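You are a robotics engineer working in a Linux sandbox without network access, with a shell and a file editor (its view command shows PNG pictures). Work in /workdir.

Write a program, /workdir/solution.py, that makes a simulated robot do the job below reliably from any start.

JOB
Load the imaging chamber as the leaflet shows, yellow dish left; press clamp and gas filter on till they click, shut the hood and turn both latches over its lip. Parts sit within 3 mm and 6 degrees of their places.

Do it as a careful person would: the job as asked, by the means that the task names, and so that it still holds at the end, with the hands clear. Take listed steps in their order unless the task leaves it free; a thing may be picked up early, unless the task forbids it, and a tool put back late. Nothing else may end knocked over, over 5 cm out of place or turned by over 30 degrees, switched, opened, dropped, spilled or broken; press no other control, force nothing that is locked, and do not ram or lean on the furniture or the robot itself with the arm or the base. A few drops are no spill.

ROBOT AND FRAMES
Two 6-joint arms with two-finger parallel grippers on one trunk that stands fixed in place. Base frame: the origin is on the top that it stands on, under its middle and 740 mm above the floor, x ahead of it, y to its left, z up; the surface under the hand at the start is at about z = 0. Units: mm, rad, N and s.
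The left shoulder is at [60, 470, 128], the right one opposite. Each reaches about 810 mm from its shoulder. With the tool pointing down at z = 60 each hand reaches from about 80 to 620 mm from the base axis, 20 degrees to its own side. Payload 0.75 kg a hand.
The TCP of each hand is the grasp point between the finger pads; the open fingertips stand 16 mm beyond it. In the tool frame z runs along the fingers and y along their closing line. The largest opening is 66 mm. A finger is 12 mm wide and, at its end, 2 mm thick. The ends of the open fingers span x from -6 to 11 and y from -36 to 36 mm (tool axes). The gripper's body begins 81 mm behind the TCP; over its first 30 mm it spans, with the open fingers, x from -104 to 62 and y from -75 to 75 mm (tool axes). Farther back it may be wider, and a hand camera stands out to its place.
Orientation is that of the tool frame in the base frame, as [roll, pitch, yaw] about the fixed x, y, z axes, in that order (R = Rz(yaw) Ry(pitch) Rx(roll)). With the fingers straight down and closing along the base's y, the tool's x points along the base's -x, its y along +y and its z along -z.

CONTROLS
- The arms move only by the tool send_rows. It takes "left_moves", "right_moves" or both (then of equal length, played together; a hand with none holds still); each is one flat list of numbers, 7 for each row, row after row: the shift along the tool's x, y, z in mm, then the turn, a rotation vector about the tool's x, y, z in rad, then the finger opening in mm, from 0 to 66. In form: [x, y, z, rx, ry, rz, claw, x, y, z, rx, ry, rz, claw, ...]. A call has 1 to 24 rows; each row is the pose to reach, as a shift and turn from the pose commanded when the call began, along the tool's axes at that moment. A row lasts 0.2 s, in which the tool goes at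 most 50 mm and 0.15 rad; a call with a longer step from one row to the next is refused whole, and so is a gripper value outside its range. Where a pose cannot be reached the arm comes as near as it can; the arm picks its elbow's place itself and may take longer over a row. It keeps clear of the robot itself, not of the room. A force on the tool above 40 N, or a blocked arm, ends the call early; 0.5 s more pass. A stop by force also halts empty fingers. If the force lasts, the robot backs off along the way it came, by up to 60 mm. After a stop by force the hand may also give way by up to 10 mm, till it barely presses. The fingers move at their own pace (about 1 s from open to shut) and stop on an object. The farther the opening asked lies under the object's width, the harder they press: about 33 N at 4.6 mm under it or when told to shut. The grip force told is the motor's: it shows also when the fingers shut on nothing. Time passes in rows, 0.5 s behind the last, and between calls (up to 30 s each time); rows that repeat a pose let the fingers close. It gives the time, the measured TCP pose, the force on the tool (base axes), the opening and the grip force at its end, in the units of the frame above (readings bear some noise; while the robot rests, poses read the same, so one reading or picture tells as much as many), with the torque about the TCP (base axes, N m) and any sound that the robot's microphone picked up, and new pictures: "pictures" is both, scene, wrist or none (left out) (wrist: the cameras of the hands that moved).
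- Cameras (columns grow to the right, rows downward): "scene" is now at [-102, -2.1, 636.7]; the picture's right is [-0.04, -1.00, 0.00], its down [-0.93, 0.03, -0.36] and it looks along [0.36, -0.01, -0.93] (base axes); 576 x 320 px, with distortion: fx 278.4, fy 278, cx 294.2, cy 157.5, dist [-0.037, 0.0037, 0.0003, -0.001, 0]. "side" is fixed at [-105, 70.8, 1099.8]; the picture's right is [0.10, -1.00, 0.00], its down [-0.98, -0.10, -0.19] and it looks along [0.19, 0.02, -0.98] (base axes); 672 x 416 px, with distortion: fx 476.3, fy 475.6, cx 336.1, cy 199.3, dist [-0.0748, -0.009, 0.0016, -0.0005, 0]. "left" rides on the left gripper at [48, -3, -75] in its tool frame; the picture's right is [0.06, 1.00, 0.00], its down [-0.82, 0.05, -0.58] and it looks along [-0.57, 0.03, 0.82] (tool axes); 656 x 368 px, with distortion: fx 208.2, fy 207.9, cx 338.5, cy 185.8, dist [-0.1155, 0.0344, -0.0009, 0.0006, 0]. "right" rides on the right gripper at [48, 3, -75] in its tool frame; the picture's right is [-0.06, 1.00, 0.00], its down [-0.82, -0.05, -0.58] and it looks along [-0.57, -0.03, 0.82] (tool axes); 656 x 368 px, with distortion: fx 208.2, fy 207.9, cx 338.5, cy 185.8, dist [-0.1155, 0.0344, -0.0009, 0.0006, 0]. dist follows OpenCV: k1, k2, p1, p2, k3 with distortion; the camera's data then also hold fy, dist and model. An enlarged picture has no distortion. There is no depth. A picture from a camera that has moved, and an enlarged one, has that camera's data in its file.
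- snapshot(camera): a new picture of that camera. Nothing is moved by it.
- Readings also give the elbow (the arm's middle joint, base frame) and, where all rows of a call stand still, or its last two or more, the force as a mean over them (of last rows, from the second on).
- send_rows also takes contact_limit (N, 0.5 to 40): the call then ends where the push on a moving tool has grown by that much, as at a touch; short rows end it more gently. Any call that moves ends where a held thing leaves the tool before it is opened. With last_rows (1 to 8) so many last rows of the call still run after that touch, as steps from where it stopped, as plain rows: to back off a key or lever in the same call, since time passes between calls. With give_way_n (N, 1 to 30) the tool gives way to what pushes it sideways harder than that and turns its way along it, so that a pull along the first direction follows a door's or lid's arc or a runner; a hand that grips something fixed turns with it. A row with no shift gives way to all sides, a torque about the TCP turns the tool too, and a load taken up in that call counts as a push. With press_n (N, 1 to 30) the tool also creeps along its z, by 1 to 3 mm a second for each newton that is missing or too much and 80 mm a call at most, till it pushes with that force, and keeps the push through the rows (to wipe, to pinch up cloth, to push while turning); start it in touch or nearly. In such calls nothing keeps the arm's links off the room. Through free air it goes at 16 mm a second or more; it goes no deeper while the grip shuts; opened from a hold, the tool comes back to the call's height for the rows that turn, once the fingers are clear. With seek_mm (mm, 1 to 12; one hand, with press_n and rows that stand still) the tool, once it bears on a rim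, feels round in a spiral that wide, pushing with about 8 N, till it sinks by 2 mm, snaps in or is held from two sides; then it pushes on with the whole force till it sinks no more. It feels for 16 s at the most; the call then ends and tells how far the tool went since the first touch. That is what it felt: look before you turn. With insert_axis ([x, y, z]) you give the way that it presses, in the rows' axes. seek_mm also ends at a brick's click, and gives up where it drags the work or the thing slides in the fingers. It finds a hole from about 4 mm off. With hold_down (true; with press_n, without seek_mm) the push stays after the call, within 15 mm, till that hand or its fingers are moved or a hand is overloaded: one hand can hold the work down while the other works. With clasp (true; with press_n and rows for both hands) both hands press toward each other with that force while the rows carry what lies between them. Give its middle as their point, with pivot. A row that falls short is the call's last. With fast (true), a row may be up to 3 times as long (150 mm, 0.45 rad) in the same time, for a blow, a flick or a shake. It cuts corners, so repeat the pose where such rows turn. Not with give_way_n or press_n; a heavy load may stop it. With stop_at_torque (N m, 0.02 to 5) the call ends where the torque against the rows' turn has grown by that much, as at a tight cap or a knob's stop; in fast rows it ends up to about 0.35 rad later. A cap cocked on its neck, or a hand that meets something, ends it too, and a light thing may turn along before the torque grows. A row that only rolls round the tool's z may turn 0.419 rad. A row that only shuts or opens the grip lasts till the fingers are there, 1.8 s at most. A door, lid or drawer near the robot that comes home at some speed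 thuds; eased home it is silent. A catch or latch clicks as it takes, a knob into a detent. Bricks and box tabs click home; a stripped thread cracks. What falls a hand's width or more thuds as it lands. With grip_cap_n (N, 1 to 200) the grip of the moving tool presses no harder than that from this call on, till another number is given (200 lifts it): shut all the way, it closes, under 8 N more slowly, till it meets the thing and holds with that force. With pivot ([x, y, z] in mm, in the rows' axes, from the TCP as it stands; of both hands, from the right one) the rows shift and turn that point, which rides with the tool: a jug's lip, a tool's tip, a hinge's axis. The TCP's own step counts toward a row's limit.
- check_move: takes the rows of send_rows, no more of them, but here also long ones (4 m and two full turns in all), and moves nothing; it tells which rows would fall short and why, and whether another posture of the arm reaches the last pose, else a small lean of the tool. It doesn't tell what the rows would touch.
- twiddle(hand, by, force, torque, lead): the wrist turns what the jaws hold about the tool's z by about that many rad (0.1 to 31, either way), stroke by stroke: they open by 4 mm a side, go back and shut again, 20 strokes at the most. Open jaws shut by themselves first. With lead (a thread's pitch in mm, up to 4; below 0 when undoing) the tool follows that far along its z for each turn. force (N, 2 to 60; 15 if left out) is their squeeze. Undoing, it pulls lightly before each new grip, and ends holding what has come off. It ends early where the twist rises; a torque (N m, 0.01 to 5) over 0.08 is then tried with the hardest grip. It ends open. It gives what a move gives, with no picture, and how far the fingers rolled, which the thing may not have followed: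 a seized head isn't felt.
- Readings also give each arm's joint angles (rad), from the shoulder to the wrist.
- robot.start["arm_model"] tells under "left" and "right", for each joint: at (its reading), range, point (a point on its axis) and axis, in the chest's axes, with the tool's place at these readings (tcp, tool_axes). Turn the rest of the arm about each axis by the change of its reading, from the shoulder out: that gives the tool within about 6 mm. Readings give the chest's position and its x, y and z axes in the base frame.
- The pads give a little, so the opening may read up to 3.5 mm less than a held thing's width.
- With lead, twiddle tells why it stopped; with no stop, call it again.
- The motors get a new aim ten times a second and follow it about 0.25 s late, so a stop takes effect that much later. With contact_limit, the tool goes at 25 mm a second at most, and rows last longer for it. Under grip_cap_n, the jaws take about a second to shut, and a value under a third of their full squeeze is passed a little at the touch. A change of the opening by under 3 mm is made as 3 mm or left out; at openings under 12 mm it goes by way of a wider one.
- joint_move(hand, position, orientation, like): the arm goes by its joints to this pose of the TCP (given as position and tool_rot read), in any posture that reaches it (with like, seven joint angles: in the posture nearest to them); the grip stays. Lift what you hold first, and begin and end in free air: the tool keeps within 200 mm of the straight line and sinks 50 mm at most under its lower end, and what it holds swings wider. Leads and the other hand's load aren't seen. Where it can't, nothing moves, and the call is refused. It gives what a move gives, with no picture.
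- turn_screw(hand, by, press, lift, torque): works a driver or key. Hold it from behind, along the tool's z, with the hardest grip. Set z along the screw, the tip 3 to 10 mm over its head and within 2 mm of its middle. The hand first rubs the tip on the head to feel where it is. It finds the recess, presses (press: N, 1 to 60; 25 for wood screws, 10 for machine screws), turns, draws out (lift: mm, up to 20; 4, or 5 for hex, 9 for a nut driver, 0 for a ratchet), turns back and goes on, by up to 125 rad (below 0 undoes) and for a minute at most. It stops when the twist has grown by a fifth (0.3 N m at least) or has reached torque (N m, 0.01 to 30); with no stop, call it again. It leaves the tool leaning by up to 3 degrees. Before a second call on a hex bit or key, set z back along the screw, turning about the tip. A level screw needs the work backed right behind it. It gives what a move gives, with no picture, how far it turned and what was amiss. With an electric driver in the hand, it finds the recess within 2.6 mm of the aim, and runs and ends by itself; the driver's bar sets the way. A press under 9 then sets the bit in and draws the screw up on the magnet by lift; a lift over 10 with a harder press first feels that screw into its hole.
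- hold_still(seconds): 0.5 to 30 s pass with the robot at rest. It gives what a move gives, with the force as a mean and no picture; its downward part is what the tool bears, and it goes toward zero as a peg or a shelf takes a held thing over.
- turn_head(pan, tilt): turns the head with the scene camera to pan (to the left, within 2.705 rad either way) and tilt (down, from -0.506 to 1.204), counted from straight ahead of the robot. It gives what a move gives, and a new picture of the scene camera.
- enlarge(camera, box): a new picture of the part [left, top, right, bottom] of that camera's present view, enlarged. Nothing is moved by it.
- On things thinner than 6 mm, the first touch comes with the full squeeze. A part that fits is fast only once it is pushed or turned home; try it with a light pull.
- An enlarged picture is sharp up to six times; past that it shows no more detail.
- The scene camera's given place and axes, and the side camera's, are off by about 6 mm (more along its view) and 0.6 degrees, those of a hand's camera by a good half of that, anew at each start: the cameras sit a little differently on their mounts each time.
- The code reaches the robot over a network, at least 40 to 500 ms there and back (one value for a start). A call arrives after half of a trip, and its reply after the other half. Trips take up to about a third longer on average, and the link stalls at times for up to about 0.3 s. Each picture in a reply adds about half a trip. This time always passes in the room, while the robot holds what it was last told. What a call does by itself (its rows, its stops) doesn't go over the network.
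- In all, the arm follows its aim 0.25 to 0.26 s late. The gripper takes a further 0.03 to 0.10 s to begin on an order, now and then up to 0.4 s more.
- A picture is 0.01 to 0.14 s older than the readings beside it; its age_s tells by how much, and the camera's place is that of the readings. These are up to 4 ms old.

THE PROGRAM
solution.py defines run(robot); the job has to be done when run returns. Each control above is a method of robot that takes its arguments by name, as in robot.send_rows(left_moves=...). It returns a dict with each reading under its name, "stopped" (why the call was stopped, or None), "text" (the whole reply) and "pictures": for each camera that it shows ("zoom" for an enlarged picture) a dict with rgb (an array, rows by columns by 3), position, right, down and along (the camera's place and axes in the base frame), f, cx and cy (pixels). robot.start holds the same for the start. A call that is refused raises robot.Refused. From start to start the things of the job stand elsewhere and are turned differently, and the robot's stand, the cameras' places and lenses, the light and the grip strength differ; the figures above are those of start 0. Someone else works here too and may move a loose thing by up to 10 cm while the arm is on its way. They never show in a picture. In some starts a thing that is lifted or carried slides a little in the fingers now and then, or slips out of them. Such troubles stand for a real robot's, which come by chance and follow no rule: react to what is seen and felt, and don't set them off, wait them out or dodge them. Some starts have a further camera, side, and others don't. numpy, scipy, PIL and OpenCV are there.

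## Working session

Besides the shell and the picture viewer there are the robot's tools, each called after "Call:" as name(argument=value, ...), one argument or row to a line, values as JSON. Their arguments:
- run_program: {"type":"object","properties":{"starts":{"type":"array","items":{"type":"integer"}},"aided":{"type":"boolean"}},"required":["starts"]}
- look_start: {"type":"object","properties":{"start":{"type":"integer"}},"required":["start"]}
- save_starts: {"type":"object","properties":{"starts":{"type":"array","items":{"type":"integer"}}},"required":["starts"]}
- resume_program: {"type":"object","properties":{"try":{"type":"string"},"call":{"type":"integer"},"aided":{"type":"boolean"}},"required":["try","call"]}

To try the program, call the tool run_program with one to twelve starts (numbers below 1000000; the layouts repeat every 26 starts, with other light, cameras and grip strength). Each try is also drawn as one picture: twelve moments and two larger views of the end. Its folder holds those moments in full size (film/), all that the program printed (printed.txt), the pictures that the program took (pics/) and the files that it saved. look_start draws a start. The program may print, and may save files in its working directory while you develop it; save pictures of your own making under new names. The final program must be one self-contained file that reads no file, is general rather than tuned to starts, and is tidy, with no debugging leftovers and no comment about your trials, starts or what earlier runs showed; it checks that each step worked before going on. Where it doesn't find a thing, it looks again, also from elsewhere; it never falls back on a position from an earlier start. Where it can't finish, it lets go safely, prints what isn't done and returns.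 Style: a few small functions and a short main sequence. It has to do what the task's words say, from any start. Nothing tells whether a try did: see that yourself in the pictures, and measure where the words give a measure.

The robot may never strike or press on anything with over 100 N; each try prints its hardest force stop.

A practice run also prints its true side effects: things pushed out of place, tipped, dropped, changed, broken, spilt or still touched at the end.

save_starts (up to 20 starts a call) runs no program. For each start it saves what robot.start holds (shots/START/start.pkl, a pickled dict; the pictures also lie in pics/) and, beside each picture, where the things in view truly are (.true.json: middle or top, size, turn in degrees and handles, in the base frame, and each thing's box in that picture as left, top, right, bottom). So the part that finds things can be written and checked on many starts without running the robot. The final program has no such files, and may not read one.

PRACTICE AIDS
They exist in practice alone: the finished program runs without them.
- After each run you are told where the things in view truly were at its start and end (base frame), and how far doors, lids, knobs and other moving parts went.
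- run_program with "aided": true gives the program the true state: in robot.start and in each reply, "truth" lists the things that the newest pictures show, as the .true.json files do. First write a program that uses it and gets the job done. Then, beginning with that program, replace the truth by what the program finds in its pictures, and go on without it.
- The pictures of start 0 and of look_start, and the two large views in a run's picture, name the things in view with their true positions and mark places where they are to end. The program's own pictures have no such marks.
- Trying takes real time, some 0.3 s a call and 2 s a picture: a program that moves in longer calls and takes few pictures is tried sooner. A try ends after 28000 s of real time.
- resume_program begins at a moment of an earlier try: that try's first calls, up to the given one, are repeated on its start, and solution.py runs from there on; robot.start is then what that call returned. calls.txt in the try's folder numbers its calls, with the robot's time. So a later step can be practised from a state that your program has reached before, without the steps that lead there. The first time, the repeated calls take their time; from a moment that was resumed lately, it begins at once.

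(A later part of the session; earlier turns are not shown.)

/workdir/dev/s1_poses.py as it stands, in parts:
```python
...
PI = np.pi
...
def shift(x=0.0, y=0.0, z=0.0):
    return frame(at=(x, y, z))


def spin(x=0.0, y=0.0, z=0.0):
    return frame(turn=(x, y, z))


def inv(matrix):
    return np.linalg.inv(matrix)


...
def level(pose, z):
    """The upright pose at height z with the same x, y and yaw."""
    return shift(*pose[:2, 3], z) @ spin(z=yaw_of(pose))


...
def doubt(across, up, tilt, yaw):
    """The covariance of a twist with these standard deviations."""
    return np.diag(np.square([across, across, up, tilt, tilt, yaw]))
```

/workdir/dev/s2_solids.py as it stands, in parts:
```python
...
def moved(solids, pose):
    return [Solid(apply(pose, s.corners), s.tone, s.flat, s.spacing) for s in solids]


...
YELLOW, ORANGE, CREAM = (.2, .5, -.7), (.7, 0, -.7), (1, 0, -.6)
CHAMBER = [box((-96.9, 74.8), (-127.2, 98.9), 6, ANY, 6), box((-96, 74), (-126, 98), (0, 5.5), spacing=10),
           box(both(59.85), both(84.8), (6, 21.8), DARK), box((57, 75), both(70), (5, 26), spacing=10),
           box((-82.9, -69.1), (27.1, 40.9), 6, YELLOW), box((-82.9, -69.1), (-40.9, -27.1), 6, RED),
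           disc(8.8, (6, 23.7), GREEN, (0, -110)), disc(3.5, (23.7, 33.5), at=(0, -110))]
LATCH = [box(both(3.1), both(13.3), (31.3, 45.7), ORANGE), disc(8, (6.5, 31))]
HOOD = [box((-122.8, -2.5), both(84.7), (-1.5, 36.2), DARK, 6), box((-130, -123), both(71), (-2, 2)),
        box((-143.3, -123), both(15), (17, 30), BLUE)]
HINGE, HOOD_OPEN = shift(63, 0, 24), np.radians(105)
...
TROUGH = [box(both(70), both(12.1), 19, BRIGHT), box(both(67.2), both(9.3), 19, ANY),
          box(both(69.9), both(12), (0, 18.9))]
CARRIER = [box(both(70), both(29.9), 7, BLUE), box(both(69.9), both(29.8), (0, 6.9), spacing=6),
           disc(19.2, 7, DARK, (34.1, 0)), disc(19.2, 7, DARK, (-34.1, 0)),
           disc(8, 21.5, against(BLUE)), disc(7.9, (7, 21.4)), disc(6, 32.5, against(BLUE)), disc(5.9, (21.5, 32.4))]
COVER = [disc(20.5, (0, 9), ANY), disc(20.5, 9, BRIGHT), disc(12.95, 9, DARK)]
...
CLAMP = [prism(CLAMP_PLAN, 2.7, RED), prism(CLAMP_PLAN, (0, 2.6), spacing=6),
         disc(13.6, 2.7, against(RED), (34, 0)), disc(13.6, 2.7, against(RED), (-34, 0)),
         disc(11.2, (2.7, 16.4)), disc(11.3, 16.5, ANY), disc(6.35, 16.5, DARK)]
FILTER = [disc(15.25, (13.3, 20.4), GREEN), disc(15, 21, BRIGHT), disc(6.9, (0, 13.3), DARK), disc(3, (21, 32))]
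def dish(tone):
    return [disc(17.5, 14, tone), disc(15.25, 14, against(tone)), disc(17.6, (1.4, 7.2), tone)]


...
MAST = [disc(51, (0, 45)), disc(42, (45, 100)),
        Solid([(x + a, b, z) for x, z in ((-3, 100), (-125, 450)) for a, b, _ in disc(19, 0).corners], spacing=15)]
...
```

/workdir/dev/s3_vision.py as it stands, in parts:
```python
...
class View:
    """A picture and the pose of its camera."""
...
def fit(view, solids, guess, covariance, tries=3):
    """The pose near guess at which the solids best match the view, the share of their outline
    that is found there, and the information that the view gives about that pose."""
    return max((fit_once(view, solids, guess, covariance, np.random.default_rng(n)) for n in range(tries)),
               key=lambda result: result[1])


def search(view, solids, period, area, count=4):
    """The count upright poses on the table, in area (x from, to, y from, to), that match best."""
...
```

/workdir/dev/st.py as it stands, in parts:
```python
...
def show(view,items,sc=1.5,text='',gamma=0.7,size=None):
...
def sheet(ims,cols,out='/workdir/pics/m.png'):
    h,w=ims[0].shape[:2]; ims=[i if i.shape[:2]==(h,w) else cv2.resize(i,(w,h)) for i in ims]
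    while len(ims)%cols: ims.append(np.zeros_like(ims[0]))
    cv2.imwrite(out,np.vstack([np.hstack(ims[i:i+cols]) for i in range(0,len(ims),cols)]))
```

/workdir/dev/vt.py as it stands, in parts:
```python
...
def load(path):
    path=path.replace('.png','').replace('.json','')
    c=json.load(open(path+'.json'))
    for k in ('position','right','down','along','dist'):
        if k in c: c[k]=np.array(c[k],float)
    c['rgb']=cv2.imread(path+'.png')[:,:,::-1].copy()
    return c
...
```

```bash
cd /workdir; cat dev/s3_vision.py dev/st.py; cat dev/h0.py
```

```text
# ------------------------------------------------------------------ pictures

class View:
    """A picture and the pose of its camera."""

    def __init__(self, picture):
        self.rgb = np.asarray(picture["rgb"], np.float32)
        self.focal = np.array([picture["f"], picture.get("fy", picture["f"])])
        self.centre = np.array([picture["cx"], picture["cy"]]) - 0.5
        self.dist = picture.get("dist", np.zeros(5))
        self.pose = shift(*picture["position"])
        self.pose[:3, :3] = Rotation.from_matrix(np.c_[picture["right"], picture["down"], picture["along"]]).as_matrix()
        self.blockers = []                                # (solids, pose) of what may stand in the way

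    def project(self, points):
        local = apply(inv(self.pose), np.atleast_2d(points))
        x, y = (local[:, :2] / local[:, 2:].clip(min=1e-3)).T
        k1, k2, p1, p2, k3 = self.dist
        r2 = (x * x + y * y).clip(max=1.4 * np.square(self.centre / self.focal).sum())
        gain = 1 + r2 * (k1 + r2 * (k2 + r2 * k3))
        bent = np.c_[x * gain + 2 * p1 * x * y + p2 * (r2 + 2 * x * x),
                     y * gain + 2 * p2 * x * y + p1 * (r2 + 2 * y * y)]
        return (bent * self.focal + self.centre).clip(-1e4, 1e4)

    def inside(self, pixels):
        return ((pixels > 3) & (pixels < np.array(self.rgb.shape[1::-1]) - 4)).all(-1)

    def colours(self, pixels):
        return cv2.remap(self.rgb, np.float32(pixels), None, cv2.INTER_LINEAR, borderMode=cv2.BORDER_REPLICATE)

    def shows(self, points):
        shown = self.inside(self.project(points))
        for solids, pose in self.blockers:
            local, eye = apply(inv(pose), points), apply(inv(pose), self.pose[:3, 3])
            for solid in solids:
                if not solid.flat:
                    shown &= ~solid.covers(eye, local, 1.0)
        return shown


def outline(view, solids, pose):
    """The visible outline: its pixels, outward normals, outward motion per twist, and tones."""
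    eye = apply(inv(pose), view.pose[:3, 3])
    rims = {solid: solid.outline(eye) for solid in solids if solid.tone}
    owners = np.array([solid for solid, rim in rims.items() for _ in rim])
    rows = np.vstack(list(rims.values()))
    seen = view.shows(apply(pose, rows[:, :3]))
    for solid in solids:
        if not solid.flat:
            seen &= (owners == solid) | ~solid.covers(eye, rows[:, :3])
    rows, tones = rows[seen], np.array([solid.tone for solid in owners], float)[seen]
    points, along, out = apply(pose, rows[:, :3]), rows[:, 3:6] @ pose[:3, :3].T, rows[:, 6:] @ pose[:3, :3].T
    pixels = view.project(points)
    slope = np.stack([view.project(points + 0.01 * axis) - pixels for axis in np.eye(3)], -1) * 100
    tangent = np.einsum("nij,nj->ni", slope, along)
    normal = tangent[:, ::-1] * (1, -1) / np.linalg.norm(tangent, axis=1, keepdims=True).clip(min=1e-9)
    pull = np.einsum("ni,nij->nj", normal, slope)
    side = np.sign((pull * out).sum(1, keepdims=True))
    return pixels, normal * side, np.c_[pull, np.cross(points - pose[:3, 3], pull)] * side, tones


def contrast(view, pixels, normal, tones, step, reach):
    """The drop in tone across the outline, at -reach..reach steps along each normal."""
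    across = (np.arange(-reach - 1, reach + 2) * np.reshape(step, (-1, 1)))[..., None] * normal[:, None]
    aside = (normal[:, ::-1] * (1, -1))[:, None]
    strip = sum(view.colours(pixels[:, None] + across + k * aside) for k in (-1, 0, 1)) / 3
    drop = strip[:, :-2] - strip[:, 2:]
    return np.where(tones.any(1, keepdims=True), np.einsum("nkc,nc->nk", drop, tones), np.abs(drop).mean(-1))


def nearest_edges(view, pixels, normal, tones, slack):
    """How far out the picture's edge lies from each outline pixel, and how much that counts."""
    drop, offsets = contrast(view, pixels, normal, tones, 0.75, 7), 0.75 * np.arange(-6, 7)
    peaks = drop[:, 1:-1].clip(min=0) * (drop[:, 1:-1] >= drop[:, :-2]) * (drop[:, 1:-1] > drop[:, 2:])
    best = (np.sqrt(peaks) * np.exp(-(offsets / slack) ** 2 / 6)).argmax(1)
    before, at, after = (drop[np.arange(len(drop)), best + k] for k in range(3))
    gap = offsets[best] + 0.75 * (0.5 * (after - before) / (2 * at - before - after).clip(min=1e-3)).clip(-1, 1)
    return gap, np.tanh((at - 3).clip(min=0) / 8) / (1 + (gap / slack) ** 2) ** 2


def fit_once(view, solids, guess, covariance, rng):
    """Tries random twists on ever finer scales, then polishes on the nearest edges."""
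    prior, pose, width = inv(covariance), guess, None
    while width is None or width > 1.3:
        pixels, normal, motion, tones = outline(view, solids, pose)
        if len(pixels) < 12:
            return guess, 0.0, 0 * prior
        gram = motion.T @ motion / len(motion)
        width = np.sqrt(np.trace(gram @ covariance)) if width is None else 0.6 * width
        spread = 1.5 * inv(prior + gram / width ** 2)
        trials = np.r_[np.zeros((1, 6)), rng.standard_normal((1500, 6)) @ np.linalg.cholesky(spread).T]
        step = (np.sqrt(((motion @ spread) * motion).sum(1, keepdims=True)) / 4).clip(min=0.7)
        strength = np.tanh(contrast(view, pixels, normal, tones, step, 14).clip(min=0) / 25)
        cells = np.rint(motion @ trials.T / step).clip(-14, 14).astype(int) + 14
        away = trials + twist_to(guess, pose)
        score = np.take_along_axis(strength, cells, 1).mean(0) - 0.004 * ((away @ prior) * away).sum(1)
        pose = nudge(pose, trials[np.argsort(-score)[:4]].mean(0))
    for slack in (2.0, 1.4, 1.0, 0.8, 0.8):
        pixels, normal, motion, tones = outline(view, solids, pose)
        if len(pixels) < 12:
            return guess, 0.0, 0 * prior
        gap, weight = nearest_edges(view, pixels, normal, tones, slack)
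        information = motion.T @ (motion * weight[:, None]) * 4
        pull = motion.T @ (weight * gap) * 4 - prior @ twist_to(guess, pose)
        pose = nudge(pose, np.linalg.solve(prior + information, pull))
    return pose, np.mean(weight > 0.15), information


def fit(view, solids, guess, covariance, tries=3):
    """The pose near guess at which the solids best match the view, the share of their outline
    that is found there, and the information that the view gives about that pose."""
    return max((fit_once(view, solids, guess, covariance, np.random.default_rng(n)) for n in range(tries)),
               key=lambda result: result[1])


def search(view, solids, period, area, count=4):
    """The count upright poses on the table, in area (x from, to, y from, to), that match best."""
    rims = [(*row, *solid.tone) for solid in solids if solid.tone and any(solid.tone)
            for row in solid.outline(np.array([0, 0, 1e5]))]
    rims = np.array(rims)[::1 + len(rims) // 70]
    cell = max(1.0, np.hypot(*rims[:, :2].T).max() / 70)
    stride, pad, yaws = (2, 73, np.arange(-period / 2, period / 2, PI / 90)) if period else (1, 25, [0.0])
    xs, ys = (np.arange(low - pad * cell, high + pad * cell, cell) for low, high in (area[:2], area[2:]))
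    grid = np.stack(np.meshgrid(xs, ys, indexing="ij"), -1)

    @cache
    def seen_from_above(z, tone):
        pixels = view.project(np.c_[grid.reshape(-1, 2), np.full(grid.size // 2, z)]).reshape(grid.shape)
        return view.colours(pixels) @ np.float32(tone)

    def probe(row, yaw, outward):
        i, j = pad + np.rint(spin(z=yaw)[:2, :2] @ (row[:2] / cell + outward * row[6:8])).astype(int)
        picture = seen_from_above(3 * cell * round(row[2] / 3 / cell), tuple(row[9:]))
        return picture[i:i + len(xs) - 2 * pad:stride, j:j + len(ys) - 2 * pad:stride]

    scores = np.array([sum((probe(row, yaw, -1.3) - probe(row, yaw, 1.3)).clip(-20, 20) for row in rims)
                       for yaw in yaws])
    best, places, poses = scores.max(0), grid[pad:-pad:stride, pad:-pad:stride], []
    for _ in range(count):
        i, j = np.unravel_index(best.argmax(), best.shape)
        poses.append(shift(*places[i, j]) @ spin(z=yaws[scores[:, i, j].argmax()]))
        best[np.linalg.norm(places - places[i, j], axis=-1) < 25 * cell] = -np.inf
    return poses


import json,pickle,glob,sys,time,os
for _f in sorted(glob.glob('/workdir/dev/s[1-8]_*.py')): exec(compile(open(_f).read(),_f,'exec'))
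np.set_printoptions(precision=2, suppress=True, linewidth=200)
def load(path):
    path=path.replace('.png','').replace('.json','')
    c=json.load(open(path+'.json'))
    for k in ('position','right','down','along','dist'):
        if k in c: c[k]=np.array(c[k],float)
    c['rgb']=cv2.imread(path+'.png')[:,:,::-1].copy()
    return c
def show(view,items,sc=1.5,text='',gamma=0.7,size=None):
    im=(255*(view.rgb/255)**gamma).astype(np.uint8)
    im=cv2.resize(im,None,fx=sc,fy=sc,interpolation=cv2.INTER_CUBIC)[:,:,::-1].copy()
    cols=[(0,255,0),(255,0,255),(0,200,255),(255,255,0)]
    for n,(solids,pose) in enumerate(items):
        px,nr,_,_=outline(view,solids,pose)
        for u in px: cv2.circle(im,tuple(np.round(((u+0.5)*sc-0.5)*16).astype(int).tolist()),14,cols[n%4],-1,cv2.LINE_AA,4)
    if size: im=cv2.resize(im,size,interpolation=cv2.INTER_AREA)
    cv2.putText(im,text,(3,14),0,0.5,(0,0,0),3); cv2.putText(im,text,(3,14),0,0.5,(0,255,255),1)
    return im
def sheet(ims,cols,out='/workdir/pics/m.png'):
    h,w=ims[0].shape[:2]; ims=[i if i.shape[:2]==(h,w) else cv2.resize(i,(w,h)) for i in ims]
    while len(ims)%cols: ims.append(np.zeros_like(ims[0]))
    cv2.imwrite(out,np.vstack([np.hstack(ims[i:i+cols]) for i in range(0,len(ims),cols)]))

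np.set_printoptions(precision=1, suppress=True, linewidth=220)
DOWN=np.diag([-1.,1,-1,1]); USE=[0,1,3,4,5,6]
class H:
    def __init__(s,robot,side):
        s.robot,s.side,s.r=robot,side,robot.start; m=s.m=robot.start['arm_model'][side]; s.chest=robot.start['chest position']
        s.aim=s.pose; s.claw=66
    @property
    def pose(s):
        T=np.eye(4); T[:3,:3]=Rotation.from_euler('xyz',s.r[s.side+'_tool_rot']).as_matrix(); T[:3,3]=s.r[s.side+'_position']; return T
    @property
    def q(s): return s.ik(s.pose)
    @property
    def F(s): return np.array(s.r[s.side+'_wrist_force'])
    def fk(s,q):
        m=s.m; T=shift(*s.chest); ax=[];pts=[]
        for i,d in zip(USE,q):
            a,p=np.array(m['axis'][i]),np.array(m['point'][i]); ax.append(T[:3,:3]@a); pts.append(apply(T,p))
            T=T@shift(*p)@frame(turn=a*(d-m['at'][i]))@shift(*-p)
        E=np.eye(4); E[:3,:3]=Rotation.from_matrix(np.array(m['tool_axes']).T).as_matrix(); E[:3,3]=m['tcp']
        T=T@E; return T,np.array([np.r_[np.cross(a,T[:3,3]-c),a] for a,c in zip(ax,pts)]).T
    def ik(s,goal):
        q=np.array(s.r[s.side+'_joint angles'])[USE]
        for _ in range(6):
            T,J=s.fk(q); q=q+np.linalg.solve(J,twist_to(T,goal))
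        return q
    def play(s,way,claw=None,**kw):
        s.claw=s.claw if claw is None else claw
        while way:
            part,way=way[:24],way[24:]; rows=[]
            for P in part:
                rel=inv(s.aim)@P; rows+=[*rel[:3,3],*Rotation.from_matrix(rel[:3,:3]).as_rotvec(),s.claw]
            s.r=s.robot.send_rows(**{s.side+'_moves':[float(v) for v in rows]},**kw); s.aim=part[-1]
            if s.r['stopped']: print('STOP',s.r['stopped']); break
    def go(s,goal,step=30,**kw):
        t=twist_to(s.aim,goal); n=max(1,int(np.ceil(max(np.linalg.norm(t[:3])/step,np.linalg.norm(t[3:])/.12))))
        s.play([nudge(s.aim,t*i/n) for i in range(1,n+1)],**kw)
    def qs(s,qs,**kw): s.play([s.fk(q)[0] for q in qs],**kw)
```

View /workdir/start0/pics/000_scene.png

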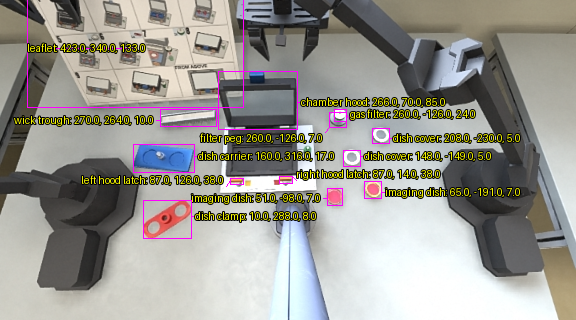

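```bash
cd /workdir; ls runs/014_start0 runs/014_start0/pics; python3 -c "
import pickle
d=pickle.load(open('runs/014_start0/log.pkl','rb'))
for k,v in d.items():
    if k=='truth':
        for t in v: print(t)
    elif isinstance(v,dict): print(k,{a:(b if not hasattr(b,'shape') or b.size<10 else b.shape) for a,b in v.items()} if k!='start' else list(v.keys()))
"; cat solution.py | tail -30
```

```text
runs/014_start0:
calls.txt
film
film.png
log.pkl
pics
printed.txt
solution.py

runs/014_start0/pics:
000_left.json
000_left.png
000_right.json
000_right.png
000_scene.json
000_scene.png
000_side.json
000_side.png
006_scene.json
006_scene.png
007_zoom.json
007_zoom.png
008_zoom.json
008_zoom.png
009_zoom.json
009_zoom.png
scene {'position': array([-1.020e+02,  1.000e-01,  6.367e+02]), 'right': array([ 6.e-04, -1.e+00,  0.e+00]), 'down': array([-9.320e-01, -5.000e-04, -3.624e-01]), 'along': array([ 3.624e-01,  2.000e-04, -9.320e-01]), 'f': 278.4, 'cx': 294.2, 'cy': 157.5, 'fy': 278.0, 'dist': array([-0.037 ,  0.0037,  0.0003, -0.001 ,  0.    ]), 'model': 'radial', 'age_s': 0.113, 'rgb': (320, 576, 3)}
{'name': 'wick trough', 'centre': [270.0, 264.0, 10.0], 'size': [140.0, 24.0, 19.0], 'yaw': -84.0, 'tilt': 0, 'foot_top_z': [0.0, 19.0]}
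{'name': 'dish carrier', 'centre': [160.0, 316.0, 17.0], 'size': [140.0, 60.0, 34.0], 'yaw': -97.0, 'tilt': 0, 'foot_top_z': [0.0, 34.0]}
{'name': 'imaging dish', 'centre': [65.0, -191.0, 7.0], 'size': [35.0, 35.0, 14.0], 'yaw': -87.0, 'tilt': 0, 'foot_top_z': [0.0, 14.0]}
{'name': 'dish cover', 'centre': [148.0, -149.0, 5.0], 'size': [41.0, 41.0, 10.0], 'yaw': -57.0, 'tilt': 0, 'foot_top_z': [0.0, 10.0]}
{'name': 'imaging dish', 'centre': [51.0, -98.0, 7.0], 'size': [35.0, 35.0, 14.0], 'yaw': -87.0, 'tilt': 0, 'foot_top_z': [0.0, 14.0]}
{'name': 'dish cover', 'centre': [208.0, -230.0, 5.0], 'size': [41.0, 41.0, 10.0], 'yaw': -61.0, 'tilt': 0, 'foot_top_z': [0.0, 10.0]}
{'name': 'dish clamp', 'centre': [10.0, 288.0, 8.0], 'size': [114.0, 44.0, 16.0], 'yaw': -57.0, 'tilt': 0, 'foot_top_z': [0.0, 17.0]}
{'name': 'gas filter', 'centre': [260.0, -126.0, 24.0], 'size': [30.0, 30.0, 32.0], 'yaw': -76.0, 'tilt': 0, 'foot_top_z': [8.0, 40.0]}
{'name': 'leaflet', 'centre': [423.0, 340.0, 133.0], 'size': [420.0, 193.0, 265.0], 'yaw': -88.0, 'tilt': 0, 'foot_top_z': [0.0, 265.0]}
{'name': 'filter peg', 'centre': [260.0, -126.0, 7.0], 'size': [43.0, 43.0, 14.0], 'yaw': -76.0, 'tilt': 0, 'foot_top_z': [0.0, 14.0]}
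{'name': 'chamber hood', 'centre': [266.0, 70.0, 85.0], 'handles': [[287.0, 70.0, 148.0]], 'moves': 'turns', 'axis': [0.0, 1.0, 0.0], 'pivot': [228.0, 70.0, 24.0], 'now': 105.0, 'shut_open': [0.0, 105.0]}
{'name': 'left hood latch', 'centre': [87.0, 126.0, 38.0], 'handles': [[87.0, 125.0, 42.0]], 'moves': 'turns', 'axis': [0.0, 0.0, -1.0], 'pivot': [87.0, 125.0, 29.0], 'now': 0.0, 'shut_open': [90.0, 0.0]}
start ['stopped', 'text', 't', 'left_position', 'left_tool_rot', 'left_wrist_force', 'left_wrist_torque', 'left_opening', 'left_gripper_force', 'left_joint angles', 'left_elbow', 'right_position', 'right_tool_rot', 'right_wrist_force', 'right_wrist_torque', 'right_opening', 'right_gripper_force', 'right_joint angles', 'right_elbow', 'chest position', 'chest axes', 'head pan, tilt', 'truth', 'pictures', 'arm_model']
all {'position': array([-1.020e+02,  1.000e-01,  6.367e+02]), 'right': array([ 6.e-04, -1.e+00,  0.e+00]), 'down': array([-9.320e-01, -6.000e-04, -3.624e-01]), 'along': array([ 3.624e-01,  2.000e-04, -9.320e-01]), 'f': 420.4, 'cx': 288.5, 'cy': 173.4, 'age_s': 0.114, 'rgb': (320, 576, 3)}
left {'position': array([-1.020e+02,  1.000e-01,  6.367e+02]), 'right': array([ 6.e-04, -1.e+00,  0.e+00]), 'down': array([-9.320e-01, -6.000e-04, -3.624e-01]), 'along': array([ 3.624e-01,  2.000e-04, -9.320e-01]), 'f': 417.0, 'cx': 413.6, 'cy': 172.9, 'age_s': 0.125, 'rgb': (320, 576, 3)}
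right {'position': array([-1.020e+02,  1.000e-01,  6.367e+02]), 'right': array([ 6.e-04, -1.e+00,  0.e+00]), 'down': array([-9.320e-01, -6.000e-04, -3.624e-01]), 'along': array([ 3.624e-01,  2.000e-04, -9.320e-01]), 'f': 415.8, 'cx': 163.8, 'cy': 172.9, 'age_s': 0.122, 'rgb': (320, 576, 3)}
        E=np.eye(4); E[:3,:3]=Rotation.from_matrix(np.array(m['tool_axes']).T).as_matrix(); E[:3,3]=m['tcp']
        T=T@E; return T,np.array([np.r_[np.cross(a,T[:3,3]-c),a] for a,c in zip(ax,pts)]).T
    def ik(s,goal):
        q=np.array(s.r[s.side+'_joint angles'])[USE]
        for _ in range(6):
            T,J=s.fk(q); q=q+np.linalg.solve(J,twist_to(T,goal))
        return q
    def play(s,way,claw=None,**kw):
        s.claw=s.claw if claw is None else claw
        while way:
            part,way=way[:24],way[24:]; rows=[]
            for P in part:
                rel=inv(s.aim)@P; rows+=[*rel[:3,3],*Rotation.from_matrix(rel[:3,:3]).as_rotvec(),s.claw]
            s.r=s.robot.send_rows(**{s.side+'_moves':[float(v) for v in rows]},**kw); s.aim=part[-1]
            if s.r['stopped']: print('STOP',s.r['stopped']); break
    def go(s,goal,step=30,**kw):
        t=twist_to(s.aim,goal); n=max(1,int(np.ceil(max(np.linalg.norm(t[:3])/step,np.linalg.norm(t[3:])/.12))))
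        s.play([nudge(s.aim,t*i/n) for i in range(1,n+1)],**kw)
    def qs(s,qs,**kw): s.play([s.fk(q)[0] for q in qs],**kw)

def run(robot):
    import pickle
    R=H(robot,'right'); L=H(robot,'left')
    for A,y in((L,470),(R,-470)):
        A.go(shift(250,A.aim[1,3],max(260,A.aim[2,3]))@DOWN); A.go(shift(250,y,260)@DOWN)
    r=robot.turn_head(pan=0,tilt=1.2); c=r['pictures']['scene']; v=View(c); out=dict(scene=c,truth=r['truth'],start=dict(robot.start))
    for name,ys in(('all',(-400,400)),('left',(-40,400)),('right',(-400,40))):
        px=v.project([(x,y,0) for x in(-80,500) for y in ys]); b=np.r_[px.min(0).clip(0),np.minimum(px.max(0),[576,320])]
        out[name]=z=robot.enlarge(camera='scene',box=b.tolist())['pictures']['zoom']; print(b,z['rgb'].shape,z['f'],c['f'])
    pickle.dump(out,open('log.pkl','wb'))
```

```bash
cd /workdir/dev; cat > t1.py <<'EOF'
exec(open('st.py').read())
ims=[]
for s in range(12):
    d=pickle.load(open(f'../runs/014_start{s}/log.pkl','rb'))
    ims.append(show(View(d['all']),[],sc=1,text=str(s),gamma=1))
sheet(ims,3)
EOF
python3 t1.py
```

```text
(no output)
```

View /workdir/pics/m.png

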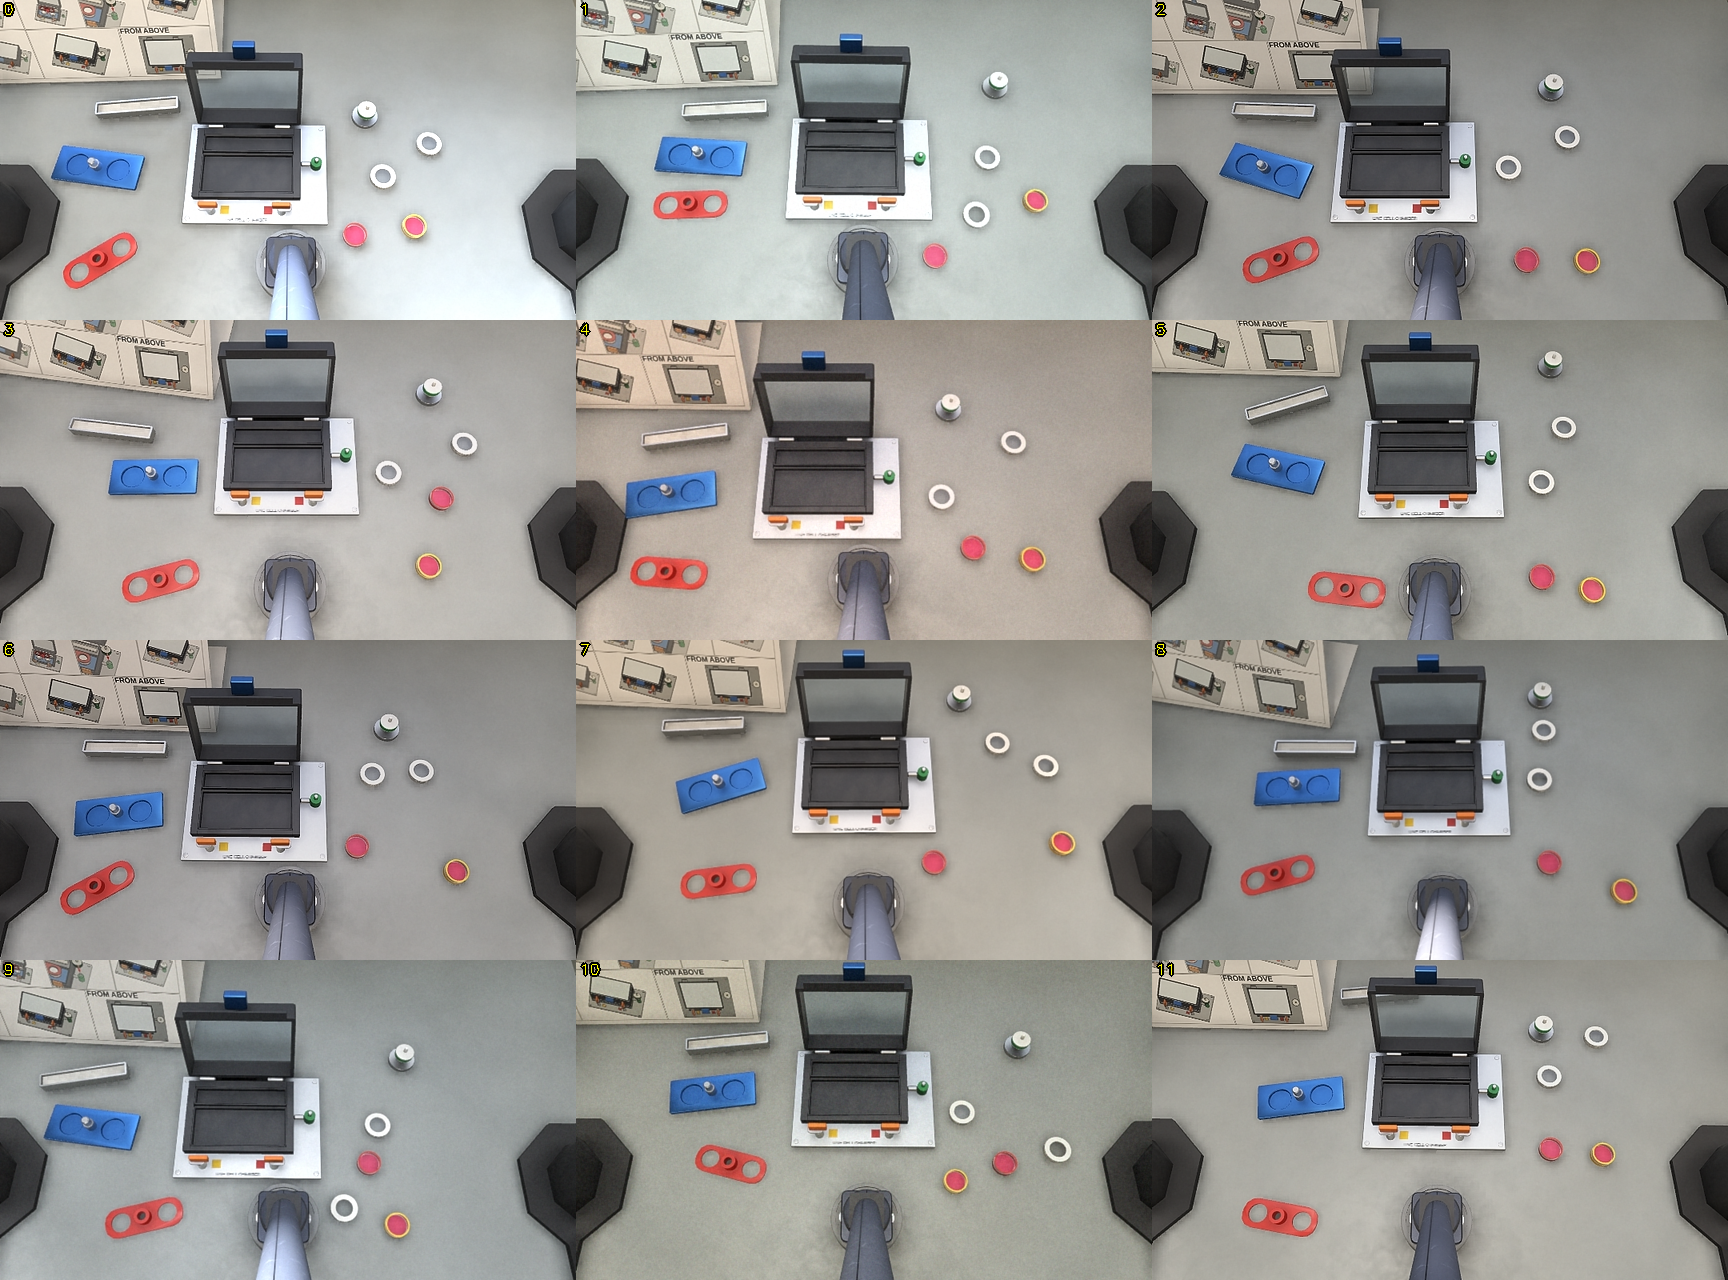

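```bash
cd /workdir/dev; cat > t2.py <<'EOF'
exec(open('st.py').read())
CH=CHAMBER+moved(HOOD,HINGE@spin(y=HOOD_OPEN))+moved(LATCH,shift(-78,55))+moved(LATCH,shift(-78,-55))
ims=[]
for s in map(int,sys.argv[1:]):
    d=pickle.load(open(f'../runs/014_start{s}/log.pkl','rb')); v=View(d['all'])
    tr={}
    for t in d['truth']: tr.setdefault(t['name'],[]).append(t)
    t0=time.time()
    c=search(v,CHAMBER,2*PI,(60,400,-200,200),2)
    t1=time.time()
    res=[fit(v,CH,p,doubt(6,6,.012,.04)) for p in c]
    t2=time.time()
    P,q,_=max(res,key=lambda r:r[1])
    print(s,'chamber',P[:3,3],Rotation.from_matrix(P[:3,:3]).as_rotvec(degrees=True),[round(r[1],2) for r in res],np.array(tr['chamber hood'][0]['pivot'])-(63,0,24),'t %.2f %.2f'%(t1-t0,t2-t1))
    L=level(P,0); v.pose=L@inv(P)@v.pose
    items=[(CH,L)]
    v.blockers=[(CH,L),(MAST,shift())]
    for name,sol,per,z in(('wick trough',TROUGH,PI,0),('dish carrier',CARRIER,PI,0),('dish clamp',CLAMP,PI,0),('imaging dish',dish(YELLOW),0,0),('imaging dish',dish(ORANGE),0,0),('dish cover',COVER,0,0),('gas filter',moved(FILTER,shift(z=8)),0,0)):
        t0=time.time()
        c=search(v,sol,per,(-80,500,-420,420),4)
        t1=time.time()
        res=[fit(v,sol,p,doubt(3,.5,.003,.04),1) for p in c]
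        t2=time.time()
        out=[]
        for P,q,_ in res:
            e=min(np.hypot(*(P[:2,3]-t['centre'][:2])) for t in tr.get(name,[dict(centre=[0,0])]))
            out.append('%.2f/%.0f'%(q,e))
            if q>.6: items.append((sol,P))
        print('   ',name,out,'t %.2f %.2f'%(t1-t0,t2-t1))
    ims.append(show(v,items,sc=1.5,text=str(s),gamma=1))
sheet(ims,2)
EOF
python3 t2.py 0 1 4 11
```

```text
0 chamber [159.76  65.54  -5.77] [ 0.17  0.25 -0.55] [np.float64(0.89), np.float64(0.28)] [165.  70.   0.] t 0.83 0.42
    wick trough ['0.78/8', '0.00/214', '0.42/191', '0.56/181'] t 1.07 0.06
    dish carrier ['0.98/7', '0.38/42', '0.35/27', '0.22/235'] t 1.36 0.12
    dish clamp ['1.00/6', '0.28/37', '0.30/35', '0.29/35'] t 1.42 0.11
    imaging dish ['0.63/8', '0.61/7', '0.00/233', '0.00/123'] t 0.21 0.04
    imaging dish ['0.66/7', '0.54/8', '0.19/380', '0.24/348'] t 0.22 0.07
    dish cover ['0.95/9', '0.97/10', '0.69/104', '0.24/109'] t 0.19 0.07
    gas filter ['0.17/287', '0.20/125', '0.20/240', '0.38/505'] t 0.23 0.07Traceback (most recent call last):
  File "/workdir/dev/t2.py", line 14, in <module>
    print(s,'chamber',P[:3,3],Rotation.from_matrix(P[:3,:3]).as_rotvec(degrees=True),[round(r[1],2) for r in res],np.array(tr['chamber hood'][0]['pivot'])-(63,0,24),'t %.2f %.2f'%(t1-t0,t2-t1))
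                                                                                                                           ~~^^^^^^^^^^^^^^^^
KeyError: 'chamber hood'
```

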